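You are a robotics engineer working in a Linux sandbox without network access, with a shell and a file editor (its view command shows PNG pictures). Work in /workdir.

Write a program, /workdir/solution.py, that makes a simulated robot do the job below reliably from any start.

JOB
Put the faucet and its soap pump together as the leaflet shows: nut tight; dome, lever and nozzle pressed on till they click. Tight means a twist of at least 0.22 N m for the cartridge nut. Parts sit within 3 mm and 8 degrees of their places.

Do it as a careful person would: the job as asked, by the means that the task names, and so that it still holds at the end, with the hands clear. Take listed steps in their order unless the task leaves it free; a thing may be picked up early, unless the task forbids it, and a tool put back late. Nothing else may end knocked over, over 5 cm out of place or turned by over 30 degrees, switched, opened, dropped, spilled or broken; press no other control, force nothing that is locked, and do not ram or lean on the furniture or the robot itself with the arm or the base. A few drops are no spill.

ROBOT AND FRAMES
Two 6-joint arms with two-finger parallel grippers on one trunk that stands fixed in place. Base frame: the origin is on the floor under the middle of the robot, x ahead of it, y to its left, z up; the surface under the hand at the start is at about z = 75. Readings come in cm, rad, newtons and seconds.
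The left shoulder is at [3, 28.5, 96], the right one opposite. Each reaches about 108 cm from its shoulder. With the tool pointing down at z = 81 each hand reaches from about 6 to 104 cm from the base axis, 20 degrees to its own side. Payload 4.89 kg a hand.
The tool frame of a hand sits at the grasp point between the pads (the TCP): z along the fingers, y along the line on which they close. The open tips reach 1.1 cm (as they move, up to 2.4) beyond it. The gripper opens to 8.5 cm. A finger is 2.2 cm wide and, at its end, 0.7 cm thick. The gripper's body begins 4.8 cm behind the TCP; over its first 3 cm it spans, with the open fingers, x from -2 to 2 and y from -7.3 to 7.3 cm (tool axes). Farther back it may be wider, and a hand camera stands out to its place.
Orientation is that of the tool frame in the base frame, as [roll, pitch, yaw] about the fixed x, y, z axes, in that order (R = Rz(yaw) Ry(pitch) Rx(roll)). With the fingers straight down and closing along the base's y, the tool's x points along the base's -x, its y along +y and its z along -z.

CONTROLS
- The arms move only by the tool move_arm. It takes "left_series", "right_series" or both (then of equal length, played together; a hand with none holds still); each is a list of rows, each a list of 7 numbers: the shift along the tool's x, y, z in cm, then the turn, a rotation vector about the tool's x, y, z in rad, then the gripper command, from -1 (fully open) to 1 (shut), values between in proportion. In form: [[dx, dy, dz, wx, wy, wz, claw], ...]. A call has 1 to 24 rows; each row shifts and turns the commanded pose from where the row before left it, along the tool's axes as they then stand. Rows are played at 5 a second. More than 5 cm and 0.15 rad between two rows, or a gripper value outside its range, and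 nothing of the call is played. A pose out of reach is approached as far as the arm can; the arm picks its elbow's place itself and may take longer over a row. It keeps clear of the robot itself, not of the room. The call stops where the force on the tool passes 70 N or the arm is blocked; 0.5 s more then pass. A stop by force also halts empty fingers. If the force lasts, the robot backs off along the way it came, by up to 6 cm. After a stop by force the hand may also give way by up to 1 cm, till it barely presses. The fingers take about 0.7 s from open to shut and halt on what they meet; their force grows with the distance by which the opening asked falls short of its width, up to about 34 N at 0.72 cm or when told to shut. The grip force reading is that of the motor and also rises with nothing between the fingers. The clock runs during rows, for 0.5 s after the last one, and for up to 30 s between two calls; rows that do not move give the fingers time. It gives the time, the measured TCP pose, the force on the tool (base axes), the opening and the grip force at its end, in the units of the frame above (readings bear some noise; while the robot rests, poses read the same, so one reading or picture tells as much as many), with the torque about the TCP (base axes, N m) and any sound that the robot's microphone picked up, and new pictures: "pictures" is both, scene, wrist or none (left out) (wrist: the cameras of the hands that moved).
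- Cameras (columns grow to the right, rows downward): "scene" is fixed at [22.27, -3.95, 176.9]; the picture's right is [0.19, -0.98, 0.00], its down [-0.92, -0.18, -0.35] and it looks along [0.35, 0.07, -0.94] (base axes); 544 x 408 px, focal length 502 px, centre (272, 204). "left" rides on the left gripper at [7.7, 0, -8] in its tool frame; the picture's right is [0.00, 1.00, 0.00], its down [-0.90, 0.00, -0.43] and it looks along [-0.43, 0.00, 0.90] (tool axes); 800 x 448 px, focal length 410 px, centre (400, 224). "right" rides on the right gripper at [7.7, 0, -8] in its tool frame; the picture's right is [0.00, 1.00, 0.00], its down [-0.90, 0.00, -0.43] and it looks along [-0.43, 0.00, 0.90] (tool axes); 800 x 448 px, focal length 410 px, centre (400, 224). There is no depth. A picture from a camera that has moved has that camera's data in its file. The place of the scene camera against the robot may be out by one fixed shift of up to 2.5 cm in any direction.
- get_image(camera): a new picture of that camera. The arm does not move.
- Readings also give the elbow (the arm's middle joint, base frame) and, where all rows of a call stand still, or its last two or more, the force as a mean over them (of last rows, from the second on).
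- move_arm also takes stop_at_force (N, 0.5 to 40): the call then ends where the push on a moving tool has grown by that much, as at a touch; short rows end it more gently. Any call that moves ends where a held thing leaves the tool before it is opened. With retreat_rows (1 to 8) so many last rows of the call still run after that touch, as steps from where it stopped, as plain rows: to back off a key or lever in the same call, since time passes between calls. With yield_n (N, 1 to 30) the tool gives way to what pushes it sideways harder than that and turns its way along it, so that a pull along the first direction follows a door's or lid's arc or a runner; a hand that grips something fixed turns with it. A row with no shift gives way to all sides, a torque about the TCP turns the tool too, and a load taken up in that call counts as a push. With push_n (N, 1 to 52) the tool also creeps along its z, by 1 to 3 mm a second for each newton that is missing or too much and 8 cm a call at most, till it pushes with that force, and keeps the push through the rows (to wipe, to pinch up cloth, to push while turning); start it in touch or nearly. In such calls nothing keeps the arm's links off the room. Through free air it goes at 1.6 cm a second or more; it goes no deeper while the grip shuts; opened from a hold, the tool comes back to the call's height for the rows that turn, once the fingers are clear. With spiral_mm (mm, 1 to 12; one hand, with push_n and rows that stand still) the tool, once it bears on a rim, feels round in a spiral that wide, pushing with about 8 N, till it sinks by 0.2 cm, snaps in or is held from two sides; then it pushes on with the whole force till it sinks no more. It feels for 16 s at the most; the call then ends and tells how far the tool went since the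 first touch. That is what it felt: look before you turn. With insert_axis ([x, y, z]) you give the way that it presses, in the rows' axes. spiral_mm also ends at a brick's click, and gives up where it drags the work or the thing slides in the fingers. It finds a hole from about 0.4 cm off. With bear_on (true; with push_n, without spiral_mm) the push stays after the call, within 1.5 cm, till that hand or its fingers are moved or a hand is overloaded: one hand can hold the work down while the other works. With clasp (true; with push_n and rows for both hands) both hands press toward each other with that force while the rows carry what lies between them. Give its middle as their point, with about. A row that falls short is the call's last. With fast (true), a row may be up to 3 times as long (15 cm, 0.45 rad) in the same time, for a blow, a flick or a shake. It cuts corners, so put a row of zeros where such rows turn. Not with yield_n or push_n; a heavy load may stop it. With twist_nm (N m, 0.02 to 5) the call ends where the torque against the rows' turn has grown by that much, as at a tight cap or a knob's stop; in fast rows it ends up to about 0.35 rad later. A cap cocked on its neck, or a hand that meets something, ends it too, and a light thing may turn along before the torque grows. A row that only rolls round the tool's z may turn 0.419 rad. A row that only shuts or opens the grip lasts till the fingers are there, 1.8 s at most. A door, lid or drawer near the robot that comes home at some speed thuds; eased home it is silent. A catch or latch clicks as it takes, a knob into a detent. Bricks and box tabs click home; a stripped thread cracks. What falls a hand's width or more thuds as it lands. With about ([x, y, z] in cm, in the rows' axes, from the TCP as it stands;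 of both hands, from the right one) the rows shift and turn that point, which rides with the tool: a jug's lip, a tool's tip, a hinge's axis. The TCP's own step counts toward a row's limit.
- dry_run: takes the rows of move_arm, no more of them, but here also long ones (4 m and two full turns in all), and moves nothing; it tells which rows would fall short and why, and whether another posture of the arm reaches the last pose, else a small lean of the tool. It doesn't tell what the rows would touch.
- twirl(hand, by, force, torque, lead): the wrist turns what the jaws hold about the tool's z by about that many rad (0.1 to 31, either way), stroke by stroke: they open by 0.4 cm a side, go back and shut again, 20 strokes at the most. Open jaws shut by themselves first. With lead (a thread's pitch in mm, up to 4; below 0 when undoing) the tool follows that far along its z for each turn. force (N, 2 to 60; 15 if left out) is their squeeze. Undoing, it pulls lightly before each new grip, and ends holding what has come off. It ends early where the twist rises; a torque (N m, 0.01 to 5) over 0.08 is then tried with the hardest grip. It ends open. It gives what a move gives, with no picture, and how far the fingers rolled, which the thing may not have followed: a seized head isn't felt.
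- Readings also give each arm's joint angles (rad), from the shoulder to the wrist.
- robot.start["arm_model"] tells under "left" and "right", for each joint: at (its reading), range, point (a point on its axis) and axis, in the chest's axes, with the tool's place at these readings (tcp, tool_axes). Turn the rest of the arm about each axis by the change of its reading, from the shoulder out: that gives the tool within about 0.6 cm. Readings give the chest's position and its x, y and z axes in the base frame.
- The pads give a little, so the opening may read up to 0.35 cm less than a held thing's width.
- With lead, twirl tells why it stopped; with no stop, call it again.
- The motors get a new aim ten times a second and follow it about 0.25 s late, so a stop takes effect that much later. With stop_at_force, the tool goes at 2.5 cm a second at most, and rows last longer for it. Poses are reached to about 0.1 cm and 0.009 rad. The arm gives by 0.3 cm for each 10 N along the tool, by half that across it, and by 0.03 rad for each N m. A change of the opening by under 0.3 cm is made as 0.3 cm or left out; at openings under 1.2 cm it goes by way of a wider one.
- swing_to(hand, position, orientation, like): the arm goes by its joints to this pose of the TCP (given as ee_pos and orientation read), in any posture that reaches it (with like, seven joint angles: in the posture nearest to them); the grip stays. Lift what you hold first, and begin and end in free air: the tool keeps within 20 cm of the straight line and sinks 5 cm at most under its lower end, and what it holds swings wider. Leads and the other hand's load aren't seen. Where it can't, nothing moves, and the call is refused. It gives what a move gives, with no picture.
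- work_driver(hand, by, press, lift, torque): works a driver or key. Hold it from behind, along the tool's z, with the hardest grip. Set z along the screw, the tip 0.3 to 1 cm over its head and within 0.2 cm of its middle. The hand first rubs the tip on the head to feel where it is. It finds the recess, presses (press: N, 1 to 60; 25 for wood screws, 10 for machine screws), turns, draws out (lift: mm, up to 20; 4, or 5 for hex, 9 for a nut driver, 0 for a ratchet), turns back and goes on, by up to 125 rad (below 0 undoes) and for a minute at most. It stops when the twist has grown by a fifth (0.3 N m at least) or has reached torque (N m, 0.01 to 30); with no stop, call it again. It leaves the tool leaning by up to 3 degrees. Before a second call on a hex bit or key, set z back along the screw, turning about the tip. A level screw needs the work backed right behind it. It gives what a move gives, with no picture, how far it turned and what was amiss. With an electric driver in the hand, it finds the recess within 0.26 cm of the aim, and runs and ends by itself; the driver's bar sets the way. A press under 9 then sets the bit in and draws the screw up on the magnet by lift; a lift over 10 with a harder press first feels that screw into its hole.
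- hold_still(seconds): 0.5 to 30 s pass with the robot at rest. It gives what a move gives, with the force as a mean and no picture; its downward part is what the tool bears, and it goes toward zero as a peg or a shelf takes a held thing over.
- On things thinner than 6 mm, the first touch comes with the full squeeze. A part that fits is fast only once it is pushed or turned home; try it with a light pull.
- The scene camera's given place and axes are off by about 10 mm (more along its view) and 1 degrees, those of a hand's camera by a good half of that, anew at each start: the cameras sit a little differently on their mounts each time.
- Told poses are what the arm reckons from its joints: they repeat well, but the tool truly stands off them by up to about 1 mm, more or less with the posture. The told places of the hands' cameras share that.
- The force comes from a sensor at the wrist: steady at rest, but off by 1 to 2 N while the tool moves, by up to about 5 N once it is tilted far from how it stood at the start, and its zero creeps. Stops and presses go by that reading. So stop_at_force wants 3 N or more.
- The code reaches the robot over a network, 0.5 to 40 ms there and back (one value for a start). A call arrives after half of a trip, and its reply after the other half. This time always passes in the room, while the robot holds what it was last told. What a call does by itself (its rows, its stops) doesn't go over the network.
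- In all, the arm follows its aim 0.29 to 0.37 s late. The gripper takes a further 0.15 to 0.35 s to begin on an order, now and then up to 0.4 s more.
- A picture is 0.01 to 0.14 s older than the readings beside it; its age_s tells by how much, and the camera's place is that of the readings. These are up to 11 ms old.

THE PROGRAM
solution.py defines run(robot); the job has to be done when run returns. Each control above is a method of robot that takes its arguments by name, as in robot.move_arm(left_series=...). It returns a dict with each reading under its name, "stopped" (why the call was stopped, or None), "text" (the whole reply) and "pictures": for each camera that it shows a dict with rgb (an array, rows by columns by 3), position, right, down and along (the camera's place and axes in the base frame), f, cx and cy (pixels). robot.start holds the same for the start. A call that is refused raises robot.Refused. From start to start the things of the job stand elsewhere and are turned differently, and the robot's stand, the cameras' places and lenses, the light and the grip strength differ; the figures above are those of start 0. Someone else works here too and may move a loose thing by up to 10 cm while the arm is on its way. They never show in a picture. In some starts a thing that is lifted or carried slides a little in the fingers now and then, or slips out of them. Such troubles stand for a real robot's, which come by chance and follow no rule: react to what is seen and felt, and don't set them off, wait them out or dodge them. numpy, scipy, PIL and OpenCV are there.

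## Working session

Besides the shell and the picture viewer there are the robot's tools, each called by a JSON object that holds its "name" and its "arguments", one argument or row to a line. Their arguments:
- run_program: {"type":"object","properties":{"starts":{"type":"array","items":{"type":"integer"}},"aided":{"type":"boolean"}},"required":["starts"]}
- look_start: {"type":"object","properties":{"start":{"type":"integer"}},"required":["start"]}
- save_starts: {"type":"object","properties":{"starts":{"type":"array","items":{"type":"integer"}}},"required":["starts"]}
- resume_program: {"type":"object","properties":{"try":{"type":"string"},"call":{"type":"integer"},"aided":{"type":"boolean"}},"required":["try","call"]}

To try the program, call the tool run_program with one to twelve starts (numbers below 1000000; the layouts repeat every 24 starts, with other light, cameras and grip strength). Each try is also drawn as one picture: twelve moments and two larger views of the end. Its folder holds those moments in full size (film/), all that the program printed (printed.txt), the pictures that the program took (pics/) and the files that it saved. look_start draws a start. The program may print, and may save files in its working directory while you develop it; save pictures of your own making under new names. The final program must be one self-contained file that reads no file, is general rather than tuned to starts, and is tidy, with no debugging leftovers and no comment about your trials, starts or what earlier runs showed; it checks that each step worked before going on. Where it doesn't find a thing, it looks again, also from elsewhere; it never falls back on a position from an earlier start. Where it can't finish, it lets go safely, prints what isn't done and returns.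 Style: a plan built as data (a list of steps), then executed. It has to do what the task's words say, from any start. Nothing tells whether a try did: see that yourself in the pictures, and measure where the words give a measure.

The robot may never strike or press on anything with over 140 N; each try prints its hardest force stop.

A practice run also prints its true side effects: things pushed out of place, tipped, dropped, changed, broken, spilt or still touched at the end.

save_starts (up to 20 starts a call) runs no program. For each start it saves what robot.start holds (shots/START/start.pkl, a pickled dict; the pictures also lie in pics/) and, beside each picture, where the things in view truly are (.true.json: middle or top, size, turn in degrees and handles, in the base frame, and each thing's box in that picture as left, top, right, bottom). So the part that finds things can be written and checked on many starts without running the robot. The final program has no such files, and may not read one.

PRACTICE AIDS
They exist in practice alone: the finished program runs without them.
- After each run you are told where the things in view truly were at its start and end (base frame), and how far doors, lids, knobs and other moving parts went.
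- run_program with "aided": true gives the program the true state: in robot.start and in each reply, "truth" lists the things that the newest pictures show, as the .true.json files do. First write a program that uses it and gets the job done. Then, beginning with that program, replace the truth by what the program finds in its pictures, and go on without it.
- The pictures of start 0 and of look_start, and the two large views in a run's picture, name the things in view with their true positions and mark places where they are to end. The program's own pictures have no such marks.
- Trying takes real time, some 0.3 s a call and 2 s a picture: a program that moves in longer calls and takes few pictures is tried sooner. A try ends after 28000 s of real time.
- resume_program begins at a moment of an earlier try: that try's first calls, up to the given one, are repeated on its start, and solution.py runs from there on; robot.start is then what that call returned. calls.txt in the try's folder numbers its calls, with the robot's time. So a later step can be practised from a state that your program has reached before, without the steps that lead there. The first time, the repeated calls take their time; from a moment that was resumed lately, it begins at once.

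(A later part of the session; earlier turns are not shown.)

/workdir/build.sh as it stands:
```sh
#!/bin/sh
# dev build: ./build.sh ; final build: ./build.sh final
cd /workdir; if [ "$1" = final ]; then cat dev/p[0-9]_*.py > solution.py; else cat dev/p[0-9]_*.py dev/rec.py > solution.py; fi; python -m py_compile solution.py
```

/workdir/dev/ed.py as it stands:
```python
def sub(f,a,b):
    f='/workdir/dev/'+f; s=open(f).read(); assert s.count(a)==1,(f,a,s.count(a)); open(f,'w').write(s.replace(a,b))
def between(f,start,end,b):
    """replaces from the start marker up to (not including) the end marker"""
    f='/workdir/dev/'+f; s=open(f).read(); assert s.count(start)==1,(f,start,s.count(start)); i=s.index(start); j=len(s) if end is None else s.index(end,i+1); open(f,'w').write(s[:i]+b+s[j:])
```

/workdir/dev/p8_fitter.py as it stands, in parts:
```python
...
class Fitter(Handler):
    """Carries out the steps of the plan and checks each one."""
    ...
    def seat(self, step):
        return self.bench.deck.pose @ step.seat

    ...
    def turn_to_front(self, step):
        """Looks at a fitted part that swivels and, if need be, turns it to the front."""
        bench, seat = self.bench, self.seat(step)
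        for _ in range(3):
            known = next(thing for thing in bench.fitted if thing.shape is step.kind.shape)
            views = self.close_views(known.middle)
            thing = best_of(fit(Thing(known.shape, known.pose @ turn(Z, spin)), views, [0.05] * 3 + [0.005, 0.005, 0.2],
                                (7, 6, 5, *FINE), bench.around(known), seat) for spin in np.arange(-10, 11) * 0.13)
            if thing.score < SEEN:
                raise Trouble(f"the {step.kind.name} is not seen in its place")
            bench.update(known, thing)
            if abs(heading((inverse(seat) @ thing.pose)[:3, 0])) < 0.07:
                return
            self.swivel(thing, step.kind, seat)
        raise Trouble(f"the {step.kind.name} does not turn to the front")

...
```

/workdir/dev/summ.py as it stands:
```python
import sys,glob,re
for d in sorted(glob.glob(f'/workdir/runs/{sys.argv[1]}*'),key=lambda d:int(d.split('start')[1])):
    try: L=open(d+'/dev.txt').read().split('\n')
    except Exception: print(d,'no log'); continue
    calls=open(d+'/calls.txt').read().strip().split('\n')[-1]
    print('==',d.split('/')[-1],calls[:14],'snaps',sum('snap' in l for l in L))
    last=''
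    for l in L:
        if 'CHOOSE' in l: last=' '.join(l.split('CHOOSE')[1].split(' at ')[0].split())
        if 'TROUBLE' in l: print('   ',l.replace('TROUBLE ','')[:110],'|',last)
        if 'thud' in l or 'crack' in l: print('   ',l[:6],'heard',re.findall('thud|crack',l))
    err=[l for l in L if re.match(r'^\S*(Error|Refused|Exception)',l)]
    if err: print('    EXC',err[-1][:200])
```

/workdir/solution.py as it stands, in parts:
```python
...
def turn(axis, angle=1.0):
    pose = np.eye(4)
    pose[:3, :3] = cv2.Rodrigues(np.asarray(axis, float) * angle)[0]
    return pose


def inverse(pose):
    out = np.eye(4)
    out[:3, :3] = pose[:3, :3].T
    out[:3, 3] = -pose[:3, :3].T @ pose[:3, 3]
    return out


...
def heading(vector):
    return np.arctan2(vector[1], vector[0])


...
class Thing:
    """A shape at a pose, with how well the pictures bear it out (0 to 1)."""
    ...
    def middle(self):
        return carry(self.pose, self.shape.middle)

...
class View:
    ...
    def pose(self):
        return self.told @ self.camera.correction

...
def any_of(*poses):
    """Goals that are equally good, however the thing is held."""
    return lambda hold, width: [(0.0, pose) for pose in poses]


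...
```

```bash
cd /workdir; python dev/summ.py 021; cp solution.py dev/good_021.py; grep -h twirl runs/021*/dev.txt | cut -c1-330 | head -12; ls runs/021_start39; cat runs/021_start39/printed.txt
```

```text
== 021_start29 282 794.6 s mo snaps 3
    [118] the bearing ring does not sit right | bearing ring left cost 2.8
== 021_start30 256 695.0 s mo snaps 3
== 021_start32 262 708.6 s mo snaps 3
    [86] the bearing ring is no longer between the fingers | bearing ring right cost 2.9
    [115] the bearing ring does not sit right | bearing ring right cost 2.5
== 021_start34 273 775.8 s mo snaps 3
== 021_start35 257 707.4 s mo snaps 3
== 021_start37 289 788.9 s mo snaps 3
== 021_start38 296 820.3 s mo snaps 3
    [123] the part slipped out of the fingers | cartridge nut right cost 3.3
    [234] the part slipped out of the fingers | nozzle left cost 3.3
== 021_start39 239 646.0 s mo snaps 3
== 021_start95 250 708.4 s mo snaps 3
    [99] the cartridge is not where it was | cartridge right cost 3.8
== 021_start108 245 705.9 s mo snaps 3
[145] twirl l 0 {'hand': 'left', 'by': 25.0, 'torque': 0.33, 'lead': 2.0, 'force': 25} pos [56.5, 3.52, 91.73] F [-0.5, 0.4, 0.0] w 7.28 0.2 fingers rolled: 17.453 / strokes: 7
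[146] twirl l 0 {'hand': 'left', 'by': 25.0, 'torque': 0.33, 'lead': 2.0, 'force': 25} pos [56.54, 3.55, 91.7] F [-0.3, 0.2, -0.1] w 7.28 0.0 fingers rolled: 1.484 / strokes: 3 / stopped: the twist at the wrist rose to the torque asked for
[177] twirl l 0 {'hand': 'left', 'by': 25.0, 'torque': 0.33, 'lead': 2.0, 'force': 25} pos [61.49, 8.52, 91.79] F [-0.3, -0.2, -0.1] w 7.08 0.0 fingers rolled: 17.977 / strokes: 7
[178] twirl l 0 {'hand': 'left', 'by': 25.0, 'torque': 0.33, 'lead': 2.0, 'force': 25} pos [61.5, 8.5, 91.8] F [0.0, 0.2, 0.1] w 7.12 0.1 fingers rolled: 1.169 / strokes: 3 / stopped: the twist at the wrist rose to the torque asked for
[144] twirl l 0 {'hand': 'left', 'by': 25.0, 'torque': 0.33, 'lead': 2.0, 'force': 25} pos [71.53, 3.52, 91.78] F [1.0, 0.3, 0.7] w 7.32 0.0 fingers rolled: 17.977 / strokes: 7
[145] twirl l 0 {'hand': 'left', 'by': 25.0, 'torque': 0.33, 'lead': 2.0, 'force': 25} pos [71.5, 3.46, 91.76] F [1.2, 0.1, 0.4] w 7.32 0.0 fingers rolled: 1.431 / strokes: 3 / stopped: the twist at the wrist rose to the torque asked for
[168] twirl r 0 {'hand': 'right', 'by': 25.0, 'torque': 0.33, 'lead': 2.0, 'force': 25} pos [66.5, -11.47, 91.65] F [1.2, -0.7, 0.7] w 7.2 0.1 fingers rolled: 18.675 / strokes: 7
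[169] twirl r 0 {'hand': 'right', 'by': 25.0, 'torque': 0.33, 'lead': 2.0, 'force': 25} pos [66.5, -11.46, 91.62] F [0.4, -0.3, 0.4] w 7.08 0.0 fingers rolled: 0.297 / strokes: 2 / stopped: the twist at the wrist rose to the torque asked for
[165] twirl r 0 {'hand': 'right', 'by': 25.0, 'torque': 0.33, 'lead': 2.0, 'force': 25} pos [66.42, -6.55, 91.57] F [0.6, 0.3, 0.0] w 7.29 0.0 fingers rolled: 18.5 / strokes: 7
[166] twirl r 0 {'hand': 'right', 'by': 25.0, 'torque': 0.33, 'lead': 2.0, 'force': 25} pos [66.42, -6.55, 91.59] F [1.1, 0.1, 0.2] w 7.29 0.1 fingers rolled: 0.471 / strokes: 2 / stopped: the twist at the wrist rose to the torque asked for
[146] twirl l 0 {'hand': 'left', 'by': 25.0, 'torque': 0.33, 'lead': 2.0, 'force': 25} pos [56.55, 3.52, 91.85] F [-1.0, -0.2, 0.4] w 7.33 0.0 fingers rolled: 17.977 / strokes: 7
[147] twirl l 0 {'hand': 'left', 'by': 25.0, 'torque': 0.33, 'lead': 2.0, 'force': 25} pos [56.5, 3.51, 91.86] F [-0.6, 0.1, 0.7] w 7.3 0.1 fingers rolled: 1.169 / strokes: 3 / stopped: the twist at the wrist rose to the torque asked for
calls.txt
dev.txt
film
film.png
fits.pkl
log.pkl
pics
printed.txt
solution.py
The faucet and its soap pump are assembled.
```

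View /workdir/runs/021_start39/film.png

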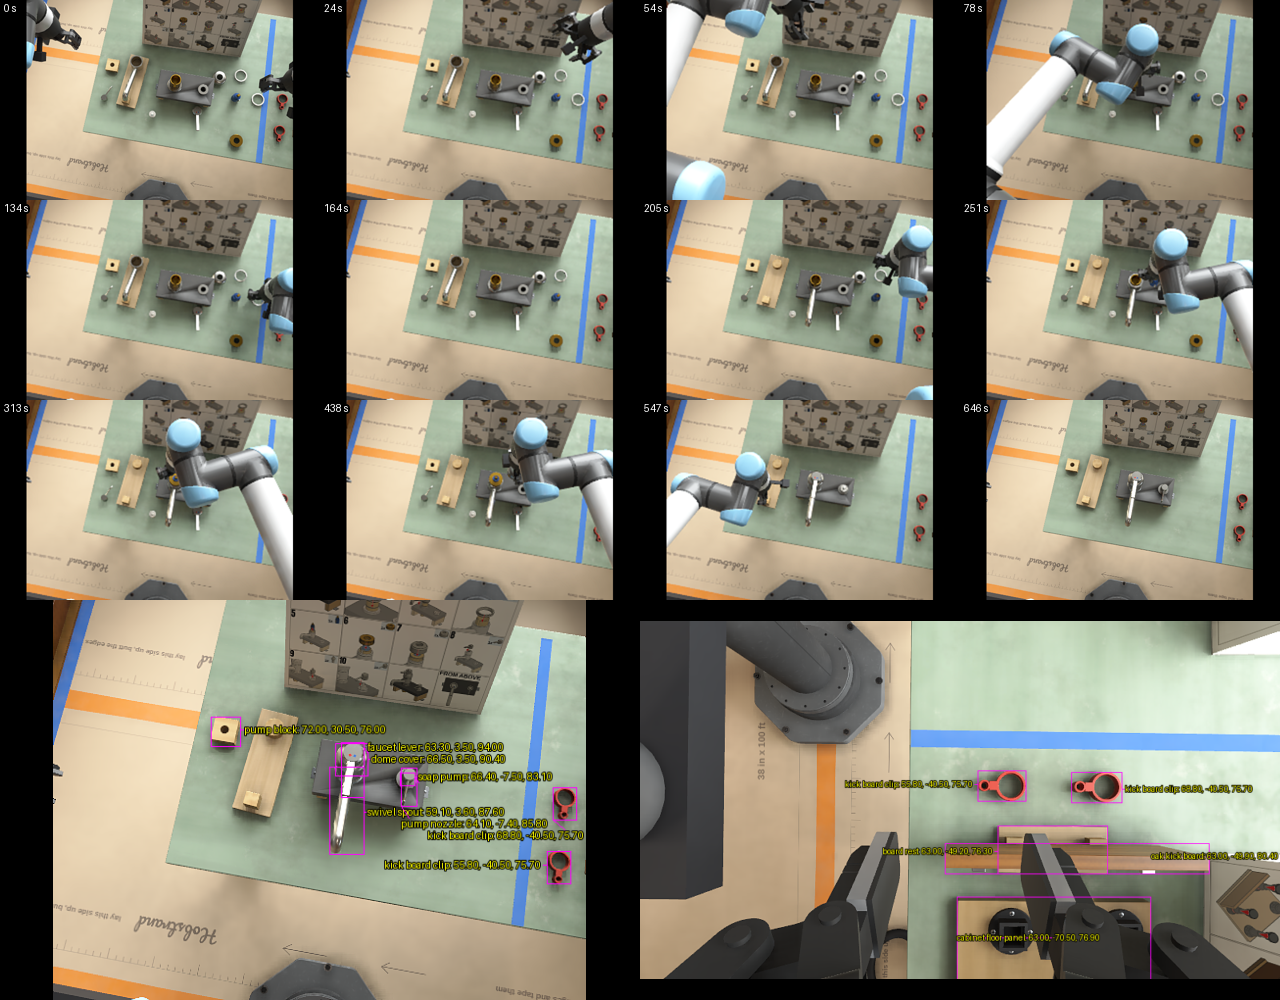

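```bash
cd /workdir; for r in 29 32; do grep -B9 -A6 "does not sit right" runs/021_start$r/dev.txt | cut -c1-190; echo; done; for d in runs/016* runs/021*; do sed -n '/STEP nozzle facing/,$p' $d/dev.txt | grep -H --label=$d CHOOSE | cut -c1-150; done
```

```text
[107]   fit RING 0.85 moved [-0.01 -0.01 -0.02] [-0.1 -0.3  0. ] in deck [10.93 12.42 -6.94]
[108] move_arm l 1 {} pos [50.71, -3.84, 77.37] F [-0.2, 0.2, 3.0] w 5.12 31.0 
[112]   fit RING 0.89 moved [ 0.09  0.04 -0.06] [-0.1 -0.4 -0.2] in deck [-0.07  0.07  9.37]
[112]   fit DECK 0.81 moved [ 0.11 -0.01  0.01] [ 0.  -0.   0.1] in deck [ 0.11 -0.01  0.01]
[114] move_arm l 3 {'stop_at_force': 5.0} pos [61.52, 8.51, 92.85] F [0.1, 0.0, 0.2] w 5.12 31.3 
[115] move_arm l 7 {'stop_at_force': 5.0} pos [61.52, 8.49, 90.64] F [0.4, -0.3, 1.6] w 5.12 30.8 stopped in row 7 (left hand): touch
[116] move_arm l 1 {} pos [61.52, 8.5, 90.64] F [0.5, -0.3, 0.6] w 6.0 0.0 
[118]   fit RING 0.91 moved [0.21 0.02 0.17] [0.3 1.4 0. ] in deck [0.21 0.02 6.47]
[118]   fit RING 0.92 moved [ 0.25  0.01 -0.33] [0.2 1.1 0. ] in deck [0.25 0.01 6.57]
[118] TROUBLE the bearing ring does not sit right
[129] EXAMINE bearing ring at [61.49  8.53 88.71] -> 0.8 [61.44  8.52 88.73] lean 0.0 cpu 2
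[129] STEP cartridge into the body, key in the slot 0
[129] CHOOSE cartridge right cost 2.9 at [ 45.62 -11.33  75.  ] open 1.4 grip 0 slant 0.0 goal [62.  9. 87.] 0.0 spin 0.0 slide [0. 0.] cpu 0.2
[133]   fit CARTRIDGE 0.73 moved [-0.09  0.09 -0.04] [-0.1  0.4  0.2] in deck [15.81 19.86 -7.04]
[133]   fit CARTRIDGE 0.74 moved [ 0.01 -0.02 -0.01] [-0.1  0.   0.3] in deck [15.83 19.86 -7.05]
[133]   fit CARTRIDGE 0.75 moved [-0.03  0.01 -0.02] [-0.   0.2 -4.6] in deck [15.81 19.84 -7.07]

[104]   fit RING 0.95 moved [ 0.02 -0.   -0.02] [-0.1  0.1  0.3] in deck [17.21 12.99 -6.97]
[105] move_arm r 1 {} pos [49.33, -24.49, 77.27] F [0.1, 0.1, 1.4] w 5.08 39.6 
[109]   fit RING 0.89 moved [-0.04  0.03 -0.09] [-0.3  0.5  0. ] in deck [-0.05  0.08  9.33]
[109]   fit DECK 0.79 moved [ 0.01 -0.   -0.02] [0. 0. 0.] in deck [ 0.01 -0.   -0.02]
[111] move_arm r 3 {'stop_at_force': 5.0} pos [66.47, -11.43, 92.9] F [-0.2, -0.1, 1.1] w 5.08 39.5 
[112] move_arm r 7 {'stop_at_force': 5.0} pos [66.52, -11.45, 90.47] F [0.5, 0.6, 5.0] w 5.08 39.7 
[113] move_arm r 1 {} pos [66.51, -11.44, 90.48] F [0.2, -0.6, 1.2] w 5.96 0.1 
[115]   fit RING 0.89 moved [ 0.14 -0.04  0.2 ] [ 0.   1.1 -0. ] in deck [ 0.14 -0.04  6.5 ]
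[115]   fit RING 0.9 moved [ 0.17 -0.05 -0.32] [-0.1  0.6 -0. ] in deck [ 0.17 -0.05  6.58]
[115] TROUBLE the bearing ring does not sit right
[119]   fit NUT 0.8 moved [-0.03  0.02 -0.  ] [-0.  0. -0.] in deck [-8.21 11.45 -6.97]
[119]   fit RING 0.68 moved [-0.06 -0.12 -0.18] [1.7 4.5 0.1] in deck [-4.94  9.94  2.63]
[119]   fit RING 0.31 moved [ 0.05 -0.1   0.09] [-2.1 -6.7  0.1] in deck [-2.73 10.17  2.52]
[125] EXAMINE bearing ring at [ 66.47 -11.55  88.68] -> 0.74 [ 66.49 -11.49  88.71] lean 0.0 cpu 2
[125] STEP cartridge into the body, key in the slot 0
[125] CHOOSE cartridge right cost 4.1 at [47.09 -6.79 75.07] open 1.4 grip 0 slant 1.0 goal [ 67. -11.  87.] 0.0 spin -60.0 slide [0. 0.] cpu 1.2
```

```bash
cd /workdir/dev; python - <<'E'
from ed import *
sub('p8_fitter.py',"""        for _ in range(3):
            known = next(""","""        for tolerance in (0.18, 0.24, 0.3):
            known = next(""")
sub('p8_fitter.py',"""            if abs(heading((inverse(seat) @ thing.pose)[:3, 0])) < 0.07:
                return
""","""            if abs(heading((inverse(seat) @ thing.pose)[:3, 0])) * max(thing.shape.middle[0], 2.6) < tolerance:
                return
""")
E
cd ..; ./build.sh; cat >> solution.py <<'E'
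_goals=Fitter.goals
Fitter.goals=lambda s,step: any_of(s.seat(step)@turn(Z,0.3 if step.kind is spout else -0.4)) if step.kind in (spout,nozzle) else _goals(s,step)
_sits=Fitter.sits
def _s2(s,thing,step,above=.35):
    if step.kind is nozzle: thing=Thing(thing.shape,thing.pose@turn(Z,-heading((inverse(s.seat(step))@thing.pose)[:3,0])),thing.score)
    return _sits(s,thing,step,above)
Fitter.sits=_s2
E
```

```text
(no output)
```

{"name": "run_program", "arguments": {
  "starts": [26,40,42]
}}

```text
start 26: the program ran to its end; ended at 864 s after 317 calls; force stops 0; side effects: none; picture: runs/022_start26/film.png
truly, at the start (base frame, cm): bearing ring middle [82.4, 7.3, 75.4], turned 26.0 degrees; bearing ring middle [93.3, 24.4, 75.4], turned -3.0 degrees; swivel spout middle [86.9, 5.4, 77.9], turned 139.0 degrees; faucet cartridge middle [77.6, 29.6, 78.2], turned 85.0 degrees; soap pump middle [65.7, 0.2, 77.9], turned -133.0 degrees; cartridge nut middle [85.5, 28.8, 75.9], turned 57.0 degrees; dome cover middle [63.7, 23.6, 76.3], turned -22.0 degrees; faucet lever middle [73.8, 38.4, 76.9], turned 108.0 degrees; pump nozzle middle [80.4, -21.0, 76.2], turned 160.0 degrees; faucet leaflet middle [45.2, 0.1, 88.3], turned 91.0 degrees; pump block middle [68.0, -20.5, 76.0], turned 90.0 degrees; kick board clip middle [71.2, 50.5, 75.7], turned 90.0 degrees; spout rest middle [74.0, -10.5, 77.5], turned 90.0 degrees
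truly, at the end (base frame, cm): bearing ring middle [73.6, 6.5, 88.7], turned 44.0 degrees; bearing ring middle [73.5, 6.5, 83.2], turned -4.0 degrees; swivel spout middle [80.9, 6.6, 87.6], turned 91.0 degrees; soap pump middle [73.6, 17.5, 83.1], turned -87.0 degrees; dome cover middle [73.5, 6.5, 90.4], turned -16.0 degrees; faucet lever middle [76.7, 6.5, 94.0], turned 90.0 degrees; pump nozzle middle [75.9, 17.5, 85.8], turned 90.0 degrees; kick board clip middle [71.2, 50.5, 75.7], turned 90.0 degrees; oak kick board middle [77.0, 59.9, 80.4], turned 0.0 degrees; plinth leaflet middle [46.1, 80.5, 88.3], turned 90.0 degrees
The faucet and its soap pump are assembled.

start 40: the program ran to its end; ended at 1260 s after 345 calls; force stops 0; side effects: none; picture: runs/022_start40/film.png
truly, at the start (base frame, cm): bearing ring middle [62.8, -43.0, 75.4], turned -142.0 degrees; bearing ring middle [55.4, -7.7, 75.4], turned -155.0 degrees; swivel spout middle [66.0, 5.8, 80.4], turned -73.0 degrees; faucet cartridge middle [53.4, -40.8, 78.2], turned -94.0 degrees; soap pump middle [61.4, 16.8, 77.9], turned 61.0 degrees; cartridge nut middle [49.3, -34.5, 75.9], turned -21.0 degrees; dome cover middle [64.1, -27.5, 76.3], turned 58.0 degrees; faucet lever middle [74.1, -38.4, 76.9], turned -167.0 degrees; pump nozzle middle [48.7, -0.3, 76.2], turned -76.0 degrees; kick board clip middle [68.8, -50.5, 75.7], turned -90.0 degrees; oak kick board middle [63.0, -59.9, 80.4], turned -180.0 degrees; kick board clip middle [55.8, -50.5, 75.7], turned -90.0 degrees; board rest middle [63.0, -59.2, 76.3], turned 180.0 degrees
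truly, at the end (base frame, cm): bearing ring middle [66.6, -6.5, 88.7], turned 125.0 degrees; swivel spout middle [59.2, -7.5, 87.7], turned -82.0 degrees; faucet cartridge middle [50.6, -17.5, 78.2], turned 90.0 degrees; soap pump middle [61.4, 16.8, 77.9], turned 61.0 degrees; cartridge nut middle [49.3, -34.5, 75.9], turned -21.0 degrees; dome cover middle [64.1, -27.5, 76.3], turned 58.0 degrees; faucet lever middle [74.1, -38.4, 76.9], turned -167.0 degrees; pump nozzle middle [48.7, -0.3, 76.2], turned -76.0 degrees; oak kick board middle [63.0, -59.9, 80.4], turned -180.0 degrees; kick board clip middle [55.8, -50.5, 75.7], turned -90.0 degrees; board rest middle [63.0, -59.2, 76.3], turned 180.0 degrees; kick board clip middle [68.8, -50.5, 75.7], turned -90.0 degrees
Stopped because the cartridge does not go into its place. Not done: cartridge into the body, key in the slot; cartridge nut screwed tight; dome pressed on; lever pressed on; soap pump into its flange; nozzle pressed on; nozzle facing front; spout facing front.

start 42: the program ran to its end; ended at 1784 s after 517 calls; force stops 4, the hardest at 85 N; side effects: none; picture: runs/022_start42/film.png
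truly, at the start (base frame, cm): bearing ring middle [56.0, -22.9, 75.4], turned -123.0 degrees; bearing ring middle [70.1, -21.4, 75.4], turned -172.0 degrees; swivel spout middle [64.4, 12.9, 80.4], turned -98.0 degrees; faucet cartridge middle [77.7, -43.4, 78.2], turned 54.0 degrees; soap pump middle [56.4, -5.1, 77.9], turned -139.0 degrees; cartridge nut middle [47.5, -7.0, 75.9], turned 41.0 degrees; dome cover middle [81.2, -31.6, 76.3], turned -166.0 degrees; faucet lever middle [69.8, -31.1, 76.9], turned 112.0 degrees; pump nozzle middle [49.0, 5.9, 76.2], turned 139.0 degrees; spout rest middle [66.8, 15.0, 77.5], turned -83.0 degrees; oak kick board middle [63.0, -54.9, 80.4], turned -180.0 degrees; pump block middle [72.0, 25.5, 76.0], turned -90.0 degrees; kick board clip middle [55.8, -45.5, 75.7], turned -90.0 degrees; kick board clip middle [68.8, -45.5, 75.7], turned -90.0 degrees; board rest middle [63.0, -54.2, 76.3], turned -180.0 degrees
truly, at the end (base frame, cm): bearing ring middle [66.5, -1.4, 83.2], turned -92.0 degrees; bearing ring middle [66.5, -1.5, 88.7], turned -175.0 degrees; swivel spout middle [59.4, -3.5, 87.7], turned -74.0 degrees; faucet cartridge middle [66.3, -1.4, 90.2], turned -91.0 degrees; cartridge nut middle [47.5, -7.0, 75.9], turned 41.0 degrees; dome cover middle [81.2, -31.6, 76.3], turned -166.0 degrees; faucet lever middle [69.8, -31.1, 76.9], turned 112.0 degrees; pump nozzle middle [49.0, 5.9, 76.2], turned 139.0 degrees; oak kick board middle [63.0, -54.9, 80.4], turned -180.0 degrees; kick board clip middle [55.8, -45.5, 75.7], turned -90.0 degrees; board rest middle [63.0, -54.2, 76.3], turned -180.0 degrees; kick board clip middle [68.8, -45.5, 75.7], turned -90.0 degrees
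Stopped because the fingers met something on their way to the cartridge nut. Not done: cartridge nut screwed tight; dome pressed on; lever pressed on; soap pump into its flange; nozzle pressed on; nozzle facing front; spout facing front.
```

```bash
cd /workdir; python dev/summ.py 022; sed -n '/STEP nozzle facing/,$p' runs/022_start26/dev.txt | cut -c1-170 | grep -v " fit "; sed -n '/STEP cartridge into/,$p' runs/022_start40/dev.txt | cut -c1-200 | awk '!/fit CART/ || !seen[$1]++' | head -48
```

```text
== 022_start26 317 864.0 s mo snaps 3
== 022_start40 345 1259.8 s m snaps 0
    [105] the bearing ring is no longer between the fingers | bearing ring right cost 2.6
    [119] the fingers met something on their way to the bearing ring | bearing ring right cost 4.9
    [149] the cartridge is not where it was | cartridge right cost 2.5
    [169] the part slipped out of the fingers | cartridge right cost 2.7
    [198] the cartridge is not where it was | cartridge right cost 13.5
    [217] the cartridge is not where it was | cartridge right cost 14.4
    [238] the cartridge is not where it was | cartridge right cost 14.5
    [259] the cartridge is not where it was | cartridge right cost 15.0
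    [278] the cartridge is not where it was | cartridge right cost 15.9
    [327] the cartridge does not go into its place | cartridge right cost 3.9
== 022_start42 517 1784.0 s m snaps 0
    [81] the spout does not sit right | spout left cost 5.3
    [233] the spout does not sit right | spout right cost 7.5
    [412] the fingers met something on their way to the cartridge nut | cartridge nut right cost 2.8
    [424] the right arm did not get through: stopped in row 11 (right hand): the force on the tool passed its limi | cartridge nut right cost 3.3
    [439] the right arm did not get through: stopped in row 15 (right hand): the force on the tool passed its limi | cartridge nut right cost 3.3
    [455] the fingers met something on their way to the cartridge nut | cartridge nut right cost 4.3
    [467] the right arm did not get through: stopped in row 11 (right hand): the force on the tool passed its limi | cartridge nut right cost 4.7
    [482] the right arm did not get through: stopped in row 15 (right hand): the force on the tool passed its limi | cartridge nut right cost 4.8
    [498] the fingers met something on their way to the cartridge nut | cartridge nut right cost 5.4
    [515] the fingers met something on their way to the cartridge nut | cartridge nut right cost 5.8
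[268] STEP nozzle facing front 0
[277] CHOOSE nozzle left cost 3.6 at [73.45 17.51 84.64] open 1.4 grip 0 slant 0.0 goal [73. 18. 85.] 0.0 spin -180.0 slide [0. 0.] cpu 1.3
[281] move_arm l 13 {'stop_at_force': 5.0} pos [73.42, 17.48, 89.01] F [0.1, -0.8, 0.9] w 3.93 0.0 
[282] move_arm l 5 {'stop_at_force': 5.0} pos [73.46, 17.49, 87.5] F [-0.1, -1.0, 1.2] w 3.93 0.1 
[284] move_arm l 1 {} pos [73.45, 17.47, 87.41] F [-0.3, -1.1, 1.4] w 2.48 38.0 
[286] move_arm l 1 {} pos [73.49, 17.43, 87.42] F [-0.2, -0.5, 0.1] w 3.4 0.1 
[293] STEP spout facing front 0
[300] CHOOSE spout left cost 6.4 at [73.43  6.5  83.61] open 1.4 grip 3 slant 28.0 goal [73.  7. 84.] 0.0 spin 165.0 slide [0. 0.] cpu 11.3
[304] move_arm l 13 {'stop_at_force': 5.0} pos [84.3, 10.46, 91.43] F [0.4, -0.1, -1.2] w 3.4 0.0 
[305] move_arm l 5 {'stop_at_force': 5.0} pos [84.17, 9.74, 90.35] F [-0.2, -0.1, -1.7] w 3.4 0.0 
[307] move_arm l 1 {} pos [84.17, 9.75, 90.35] F [0.0, 0.2, -1.4] w 2.07 37.6 
[309] move_arm l 1 {} pos [84.66, 7.31, 90.33] F [-0.3, 0.2, -2.2] w 2.99 0.1 
[147] STEP cartridge into the body, key in the slot 0
[147] CHOOSE cartridge right cost 2.5 at [ 53.6  -40.87  75.  ] open 1.4 grip 0 slant 0.0 goal [67. -7. 87.] 0.0 spin 0.0 slide [0. 0.] cpu 0.1
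[149]   fit CARTRIDGE 0.68 moved [ 0.06 -0.04 -0.01] [-0.2  0.1 13.1] in deck [13.05 34.23 -7.  ]
[149] TROUBLE the cartridge is not where it was
[159] EXAMINE cartridge at [ 53.4  -40.81  78.27] -> 0.63 [ 53.38 -40.78  78.21] lean 0.0 cpu 8
[159] CHOOSE cartridge right cost 2.7 at [ 53.58 -40.78  74.97] open 1.4 grip 0 slant 0.0 goal [67. -7. 87.] 0.0 spin 30.0 slide [0. 0.] cpu 0.1
[161]   fit CARTRIDGE 0.69 moved [-0.04  0.02 -0.01] [-0.1  0.  -0.7] in deck [12.98 34.22 -7.04]
[161]   fit NUT 0.82 moved [-0.02  0.04 -0.  ] [-0.  0. -0.] in deck [17.25 27.96 -7.04]
[163] move_arm r 13 {'stop_at_force': 5.0} pos [53.59, -40.82, 82.76] F [0.8, 0.5, 0.5] w 3.55 0.0 
[164] move_arm r 5 {'stop_at_force': 5.0} pos [53.6, -40.84, 81.23] F [0.6, 0.5, 0.9] w 3.55 0.0 
[165]   fit CARTRIDGE 0.65 moved [-0.02 -0.01 -0.03] [-0.2  0.2 -0.7] in deck [12.97 34.2  -7.07]
[166] move_arm r 1 {} pos [53.6, -40.84, 81.24] F [0.5, 0.6, 0.7] w 2.21 36.5 
[169] TROUBLE the part slipped out of the fingers
[170] move_arm r 1 {} pos [66.46, -6.54, 97.65] F [-1.0, -0.3, 1.7] w 1.01 36.4 
[171] move_arm r 24 {'stop_at_force': 4} pos [66.46, -6.6, 95.67] F [0.8, 0.6, -0.5] w 1.01 36.6 stopped in row 7 (right hand): touch
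[172] move_arm r 1 {} pos [66.51, -6.57, 95.68] F [0.2, 0.5, 0.4] w 1.87 0.1 
[182] EXAMINE cartridge at [ 77.34 -21.76  76.21] -> 0.57 [ 77.25 -21.73  76.52] lean 90.0 cpu 31
[189] EXAMINE cartridge at [66.37 -6.53 90.75] -> 0.12 [66.21 -6.61 90.71] lean 0.0 cpu 33
[196] EXAMINE cartridge at [ 53.41 -40.8   78.2 ] -> 0.1 [ 51.29 -44.52  76.26] lean 84.0 cpu 27
[196] CHOOSE cartridge right cost 13.5 at [ 80.46 -22.25  76.51] open 1.4 grip 2 slant 15.0 goal [ 87. -35.  76.] 90.0 spin -96.0 slide [0. 0.] cpu 1.5
[198]   fit CARTRIDGE 0.62 moved [ 0.04 -0.06  0.04] [-0.2  0.3  0.1] in deck [-13.86  15.78  -5.54]
[198] TROUBLE the cartridge is not where it was
[208] EXAMINE cartridge at [ 77.3  -21.44  76.29] -> 0.54 [ 77.27 -21.75  76.51] lean 90.0 cpu 24
[215] EXAMINE cartridge at [66.32 -6.54 90.14] -> 0.12 [66.24 -6.62 90.73] lean 0.0 cpu 49
[215] CHOOSE cartridge right cost 14.4 at [ 80.47 -22.27  76.5 ] open 1.4 grip 2 slant 0.0 goal [ 85. -38.  76.] 90.0 spin -164.0 slide [0. 0.] cpu 2.9
[217]   fit CARTRIDGE 0.53 moved [-0.07 -0.02  0.05] [-0.3  0.1 -0. ] in deck [-13.89  15.69  -5.53]
[217] TROUBLE the cartridge is not where it was
[222]   fit CARTRIDGE 0.09 moved [-0.14  0.07 -0.  ] [ 0.  -0.  -0.1] in deck [-0.14  0.07  5.5 ]
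[228] EXAMINE cartridge at [ 77.29 -21.43  76.39] -> 0.56 [ 77.26 -21.75  76.51] lean 90.0 cpu 30
[235] EXAMINE cartridge at [66.89 -6.47 91.64] -> 0.12 [66.55 -6.9  90.1 ] lean 0.0 cpu 43
[235] CHOOSE cartridge right cost 14.5 at [ 80.47 -22.27  76.5 ] open 1.4 grip 2 slant 30.0 goal [ 86. -37.  76.] 90.0 spin -84.0 slide [0. 0.] cpu 1.5
[238]   fit CARTRIDGE 0.63 moved [ 0.07 -0.09  0.01] [-0.4 -0.6  0. ] in deck [-13.88  15.84  -5.58]
[238] TROUBLE the cartridge is not where it was
[243]   fit NUT 0.81 moved [ 0.03 -0.04 -0.  ] [-0.  0.  0.] in deck [17.2  28.03 -7.04]
[243]   fit CARTRIDGE 0.45 moved [ 0.15 -0.12  0.03] [-1.8 -2.1 -1.2] in deck [-13.87  15.84  -5.72]
[249] EXAMINE cartridge at [ 77.98 -21.63  78.26] -> 0.56 [ 77.25 -21.72  76.5 ] lean 90.0 cpu 33
[256] EXAMINE cartridge at [66.44 -6.78 90.71] -> 0.12 [66.21 -6.62 91.64] lean 0.0 cpu 33
[256] CHOOSE cartridge right cost 15.0 at [ 80.46 -22.23  76.48] open 1.4 grip 2 slant 15.0 goal [ 87. -35.  76.] 90.0 spin -123.0 slide [0. 0.] cpu 1.8
[258] move_arm r 1 {} pos [75.44, -23.54, 85.34] F [0.7, 1.5, -0.7] w 3.6 0.0 
[259]   fit CARTRIDGE 0.6 moved [ 0.06 -0.05  0.02] [-0.2  0.1  0.1] in deck [-13.87  15.78  -5.56]
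[259] TROUBLE the cartridge is not where it was
[269] EXAMINE cartridge at [ 77.29 -21.42  76.29] -> 0.56 [ 77.24 -21.73  76.48] lean 90.0 cpu 16
[276] EXAMINE cartridge at [66.32 -6.54 90.14] -> 0.13 [66.22 -6.6  90.07] lean 0.0 cpu 33
[276] CHOOSE cartridge right cost 15.9 at [ 80.44 -22.26  76.45] open 1.4 grip 2 slant 0.0 goal [ 85. -38.  76.] 90.0 spin -37.0 slide [0. 0.] cpu 1.4
[278]   fit CARTRIDGE 0.54 moved [-0.04 -0.01  0.04] [-0.2  0.4  0. ] in deck [-13.86  15.71  -5.55]
[278] TROUBLE the cartridge is not where it was
[283]   fit CARTRIDGE 0.07 moved [-0.02  0.03 -0.  ] [ 0.  0. -0.] in deck [-0.02  0.03  5.5 ]
[289] EXAMINE cartridge at [ 77.29 -21.43  76.3 ] -> 0.68 [ 77.27 -21.69  76.33] lean 90.0 cpu 34
```

```bash
cd /workdir; sed -n '/^\[289\]/,$p' runs/022_start40/dev.txt | cut -c1-200 | awk '!/fit CART/ || !seen[$1]++' | head -40;  sed -n '/STEP spout over/,/^\[120\]/p' runs/022_start42/dev.txt | cut -c1-200 | awk '!/ fit / || !seen[$1 $3]++' | head -40
```

```text
[289] EXAMINE cartridge at [ 77.29 -21.43  76.3 ] -> 0.68 [ 77.27 -21.69  76.33] lean 90.0 cpu 34
[289] CHOOSE cartridge right cost 11.2 at [ 80.47 -22.25  76.47] open 1.4 grip 1 slant 33.0 goal [ 84. -37.  75.] 16.0 spin 119.0 slide [0. 0.] cpu 4.3
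[291]   fit CARTRIDGE 0.8 moved [-0.02 -0.04  0.07] [ 0.1 -0.1  0. ] in deck [-13.86  15.69  -5.54]
[293] move_arm r 12 {'stop_at_force': 5.0} pos [76.28, -21.99, 79.53] F [-1.5, 2.5, -0.4] w 4.39 0.0 
[294] move_arm r 5 {'stop_at_force': 5.0} pos [77.15, -21.9, 78.17] F [-1.4, 2.0, 0.0] w 4.39 0.1 
[295]   fit CARTRIDGE 0.85 moved [-0.02  0.01 -0.05] [ 0.1  0.  -0. ] in deck [-13.9   15.69  -5.52]
[296] move_arm r 1 {} pos [77.12, -21.91, 78.35] F [-1.6, 1.9, 1.5] w 2.93 36.7 
[299]   fit CARTRIDGE 0.66 moved [-0.14 -0.17 -0.16] [-0.7  0.9  0.2] in deck [-17.02  30.19  -5.27]
[299]   fit DECK 0.0 moved [0.15 0.   0.03] [-0.  0. -0.] in deck [0.15 0.   0.03]
[301] move_arm r 6 {'stop_at_force': 3.5} pos [83.49, -37.59, 79.2] F [0.3, 1.3, -1.0] w 2.93 37.2 stopped in row 6 (right hand): touch
[302] move_arm r 1 {} pos [83.49, -37.59, 79.2] F [0.3, 1.4, -1.9] w 3.79 0.0 
[310] EXAMINE cartridge at [ 83.43 -35.6   78.42] -> 0.52 [ 83.42 -36.94  78.23] lean 0.0 cpu 23
[310] CHOOSE cartridge right cost 3.9 at [ 83.28 -36.84  74.99] open 1.4 grip 0 slant 0.0 goal [67. -7. 87.] 0.0 spin -15.0 slide [0. 0.] cpu 0.2
[312]   fit CARTRIDGE 0.64 moved [-0.02  0.02  0.01] [ 0.1  0.2 -6.4] in deck [-16.68  30.32  -7.  ]
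[312]   fit LEVER 0.62 moved [0.   0.09 0.  ] [-0.   0.  -0.7] in deck [-8.17 34.96 -7.05]
[314] move_arm r 13 {'stop_at_force': 5.0} pos [83.3, -36.87, 82.71] F [0.0, 1.1, 0.6] w 3.48 0.0 
[315] move_arm r 5 {'stop_at_force': 5.0} pos [83.19, -36.82, 81.3] F [0.0, 1.0, 0.7] w 3.48 0.0 
[316]   fit CARTRIDGE 0.67 moved [-0.06  0.01 -0.06] [-0.2  0.5  5.3] in deck [-16.64  30.28  -7.07]
[317] move_arm r 1 {} pos [83.19, -36.82, 81.3] F [0.0, 1.0, 0.7] w 2.16 36.6 
[321]   fit CARTRIDGE 0.53 moved [-0.09  0.04 -0.08] [ 0.   0.3 -0.2] in deck [-0.11  0.    9.3 ]
[321]   fit DECK 0.7 moved [ 0.01 -0.01 -0.01] [ 0. -0. -0.] in deck [ 0.01 -0.01 -0.01]
[323] move_arm r 3 {'stop_at_force': 5.0} pos [66.54, -6.5, 96.88] F [0.4, 0.9, -0.3] w 2.16 36.7 
[324] move_arm r 10 {'stop_at_force': 5.0} pos [66.55, -6.49, 95.7] F [0.1, 0.9, 1.5] w 2.16 36.9 stopped in row 5 (right hand): touch
[325] move_arm r 12 {'push_n': 9, 'insert_axis': [-0.008999878500492072, 0.0004073299015236268, 0.9999594173111865], 'spiral_mm': 3} pos [65.66, -6.41, 95.2] F [11.2, -1.4, 6.0] w 2.11 36.6 the right 
[326] move_arm r 6 {'stop_at_force': 5.0} pos [65.65, -6.4, 95.19] F [1.9, 0.8, 0.9] w 2.11 36.9 stopped in row 3 (right hand): touch
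[327] move_arm r 7 {'stop_at_force': 12} pos [65.64, -6.41, 95.33] F [0.6, 0.2, 1.8] w 2.11 37.1 stopped in row 3 (right hand): touch
[327] TROUBLE the cartridge does not go into its place
[328] move_arm r 6 {'stop_at_force': 10} pos [65.64, -6.38, 97.29] F [0.5, 0.5, -0.8] w 2.11 36.4 
[331]   fit CARTRIDGE 0.69 moved [-0.91  0.21  0.18] [ 2.5 12.6 -0.1] in deck [15.06 11.19 -5.28]
[331]   fit DECK 0.0 moved [-0.01 -0.    0.  ] [-0. -0. -0.] in deck [-0.01 -0.    0.  ]
[333]   fit CARTRIDGE 0.69 moved [-0.04 -0.02  0.05] [ 0.   0.3 -0.9] in deck [15.9  11.09 -5.39]
[333]   fit DECK 0.0 moved [0. 0. 0.] [0. 0. 0.] in deck [0. 0. 0.]
[335] move_arm r 6 {'stop_at_force': 3.5} pos [50.97, -17.66, 81.19] F [1.1, 0.1, 1.2] w 2.11 36.8 stopped in row 6 (right hand): touch
[336] move_arm r 1 {} pos [50.97, -17.66, 81.19] F [0.8, 0.0, 0.6] w 3.05 0.0 
[343] EXAMINE cartridge at [ 50.32 -17.62  78.23] -> 0.63 [ 50.6  -17.56  78.24] lean 0.0 cpu 15
[61] STEP spout over the body 0
[61] CHOOSE spout left cost 5.3 at [71.66 11.76 76.35] open 1.4 grip 0 slant 0.0 goal [67. -2. 84.] 0.0 spin 30.0 slide [-0.61 -0.35] cpu 0.9
[64]   fit SPOUT 0.76 moved [ 0.06 -0.07 -0.  ] [-0.5 -0.3 -0. ] in deck [ -5.11 -13.34  -5.66]
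[64]   fit PUMP_BLOCK 0.62 moved [-0.01  0.01 -0.  ] [-0.  -0.   0.1] in deck [ -5.49 -27.04  -6.98]
[66] move_arm l 12 {'stop_at_force': 5.0} pos [71.56, 11.87, 81.23] F [0.4, 0.1, -0.1] w 6.52 0.1 
[67] move_arm l 5 {'stop_at_force': 5.0} pos [71.66, 11.87, 79.7] F [0.3, 0.4, 0.1] w 6.52 0.2 
[68]   fit SPOUT 0.81 moved [ 0.01  0.03 -0.01] [-0.1 -0.3  0.5] in deck [ -5.09 -13.31  -5.66]
[69] move_arm l 1 {} pos [71.66, 11.87, 79.7] F [0.4, 0.0, -0.3] w 5.04 30.9 
[72] move_arm l 1 {} pos [66.49, -1.43, 94.81] F [0.0, 0.2, -2.7] w 5.04 30.7 
[73]   fit SPOUT 0.88 moved [ 0.03 -0.04  0.03] [-0.6  0.9  0.1] in deck [ 0.08 -0.05  9.48]
[73]   fit DECK 0.86 moved [0.04 0.01 0.  ] [0. 0. 0.] in deck [0.04 0.01 0.  ]
[75] move_arm l 3 {'stop_at_force': 5.0} pos [66.52, -1.49, 93.86] F [-0.1, -0.1, -2.1] w 5.04 30.9 
[76] move_arm l 18 {'stop_at_force': 5.0} pos [66.55, -1.49, 90.34] F [0.2, 0.3, -3.0] w 5.04 30.6 stopped in row 11 (left hand): touch
[77] move_arm l 12 {'push_n': 9, 'insert_axis': [-0.020998456534033816, 0.01258954427455709, 0.9997002391707961], 'spiral_mm': 3} pos [66.59, -1.5, 86.91] F [-12.4, 7.5, 8.5] w 5.04 30.8 the left tool
[78] move_arm l 1 {} pos [66.58, -1.5, 86.92] F [0.0, 0.6, -0.2] w 6.0 0.0 
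[81]   fit SPOUT 0.37 moved [ 0.03 -0.04  0.09] [-0.9  0.7  0. ] in deck [ 0.03 -0.04  1.71]
[81] TROUBLE the spout does not sit right
[86]   fit SPOUT 0.29 moved [ 0.17  0.02 -0.93] [-3.4 -4.7 -1.1] in deck [0.24 0.05 6.02]
[92] EXAMINE spout at [59.5  -3.55 85.01] -> 0.29 [59.27 -1.57 87.53] lean 1.0 cpu 36
[99] EXAMINE spout at [67.24 -8.52 84.72] -> 0.28 [66.34 -9.54 85.74] lean 163.0 cpu 25
[106] EXAMINE spout at [55.53 -4.88 79.93] -> 0.26 [59.27 -1.54 87.59] lean 1.0 cpu 24
[145] EXAMINE spout at [59.87 -4.   85.23] -> 0.38 [59.52 -3.4  86.66] lean 5.0 cpu 39
[152] EXAMINE spout at [65.57 -8.98 84.63] -> 0.29 [67.33 -9.03 84.79] lean 163.0 cpu 32
[159] EXAMINE spout at [82.37  0.27 78.06] -> 0.27 [85.84  1.47 84.24] lean 78.0 cpu 31
[198] EXAMINE spout at [83.22 38.63 77.97] -> 0.2 [85.43 37.72 84.8 ] lean 92.0 cpu 29
[205] EXAMINE spout at [59.92 -4.   85.22] -> 0.37 [59.56 -3.42 86.73] lean 4.0 cpu 32
[212] EXAMINE spout at [68.64 -8.81 85.08] -> 0.29 [65.82 -8.88 84.5 ] lean 175.0 cpu 24
[212] CHOOSE spout right cost 7.5 at [66.32 -1.45 82.56] open 1.4 grip 0 slant 4.0 goal [67. -2. 84.] 0.0 spin 0.0 slide [0. 0.] cpu 0.9
[215]   fit SPOUT 0.72 moved [-0.04  0.06  0.02] [ 2.2 -1.9 -0.4] in deck [ 0.13 -0.01  0.58]
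[215]   fit SPOUT_REST 0.72 moved [ 0.01  0.06 -0.  ] [0. 0. 0.] in deck [ -0.31 -16.48  -7.01]
[217] move_arm r 13 {'stop_at_force': 5.0} pos [66.77, -1.46, 87.46] F [-0.4, 0.2, 0.2] w 6.55 0.0 
[218] move_arm r 5 {'stop_at_force': 5.0} pos [66.62, -1.43, 85.94] F [-0.6, 0.1, 0.4] w 6.55 0.0 
[219]   fit SPOUT 0.95 moved [-0.   0.   0.9] [0.3 2.7 0.8] in deck [ 0.07 -0.01  1.47]
[220] move_arm r 1 {} pos [66.61, -1.4, 85.97] F [0.8, 3.4, 0.4] w 5.11 30.4 
[223]   fit SPOUT 0.55 moved [-0.39 -0.02 -0.04] [ 0.3  5.9 -0.9] in deck [-0.4  -0.12  9.5 ]
[223]   fit DECK 0.78 moved [ 0.   -0.02 -0.02] [0. 0. 0.] in deck [ 0.   -0.02 -0.02]
[225]   fit SPOUT 0.88 moved [-0.07 -0.02  0.57] [-0.4  2.5  1.6] in deck [-0.06 -0.02 10.02]
[225]   fit DECK 0.81 moved [0.   0.01 0.01] [0. 0. 0.] in deck [0.   0.01 0.01]
[227]   fit SPOUT 0.91 moved [0.02 0.   0.03] [-0.  -0.5  0.3] in deck [ 0.   -0.03  9.42]
[227]   fit DECK 0.83 moved [ 0.02 -0.01  0.  ] [-0.  0.  0.] in deck [ 0.02 -0.01  0.  ]
```

```bash
cd /workdir/dev; cat show.py | head -20; grep -n get_image ../runs/022_start40/calls.txt | sed -n '/^30[3-9]\|^31[0-9]\|^32[0-2]/p' | cut -c1-60; python show.py 022_start40 310 312 316 321 331 343
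```

```text
from util import *
S=module()
run=sys.argv[1]; d=glob.glob(f'/workdir/runs/{run}')[0]
log=pickle.load(open(d+'/log.pkl','rb')); fits=pickle.load(open(d+'/fits.pkl','rb'))
calls=sorted({f['call'] for f in fits}); 
if len(sys.argv)>2: calls=[int(c) for c in sys.argv[2:]]
ims=[]
for c in calls:
    n,k,r=log[c]; r=unpack(r); h=k['camera']; last=[x[2] for x in log[:c] if 'left_ee_pos' in x[2]][-1]
    fs=[f for f in fits if f['call']==c]; cam=S.Camera()
    if fs: cam.correction=fs[0]['corr']
    v=S.View(r['pictures'][h],cam,toolpose(S,last,h),last[h+'_grip_width']); im=np.ascontiguousarray(v.rgb[...,::-1])
    best={}
    for f in fs:
        if f['shape'] not in best or f['score']>=best[f['shape']]['score']: best[f['shape']]=f
    for i,f in enumerate(best.values()):
        t=S.Thing(getattr(S,f['shape']),f['pose']); P,_=v.outline(t,[S.Thing(getattr(S,a),p) for a,p in f['screens'] if a])
        for q in v.project(S.carry(t.pose,P)): cv2.circle(im,(int(round(q[0])),int(round(q[1]))),1,[(255,0,255),(0,0,255),(255,255,0)][i%3],-1)
    im=im[::-1,::-1][:,160:640].copy(); cv2.putText(im,f'{c} '+' '.join(f"{f['shape']} {f['score']:.2f}" for f in best.values()),(5,440),0,.55,(0,255,255),2); ims.append(im)
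mont(ims,4 if len(ims)>3 else len(ims))
306:306 1117.1 s get_image
308:308 1121.6 s get_image
310:310 1126.2 s get_image
312:312 1151.4 s get_image
316:316 1158.7 s get_image
321:321 1171.6 s get_image
```

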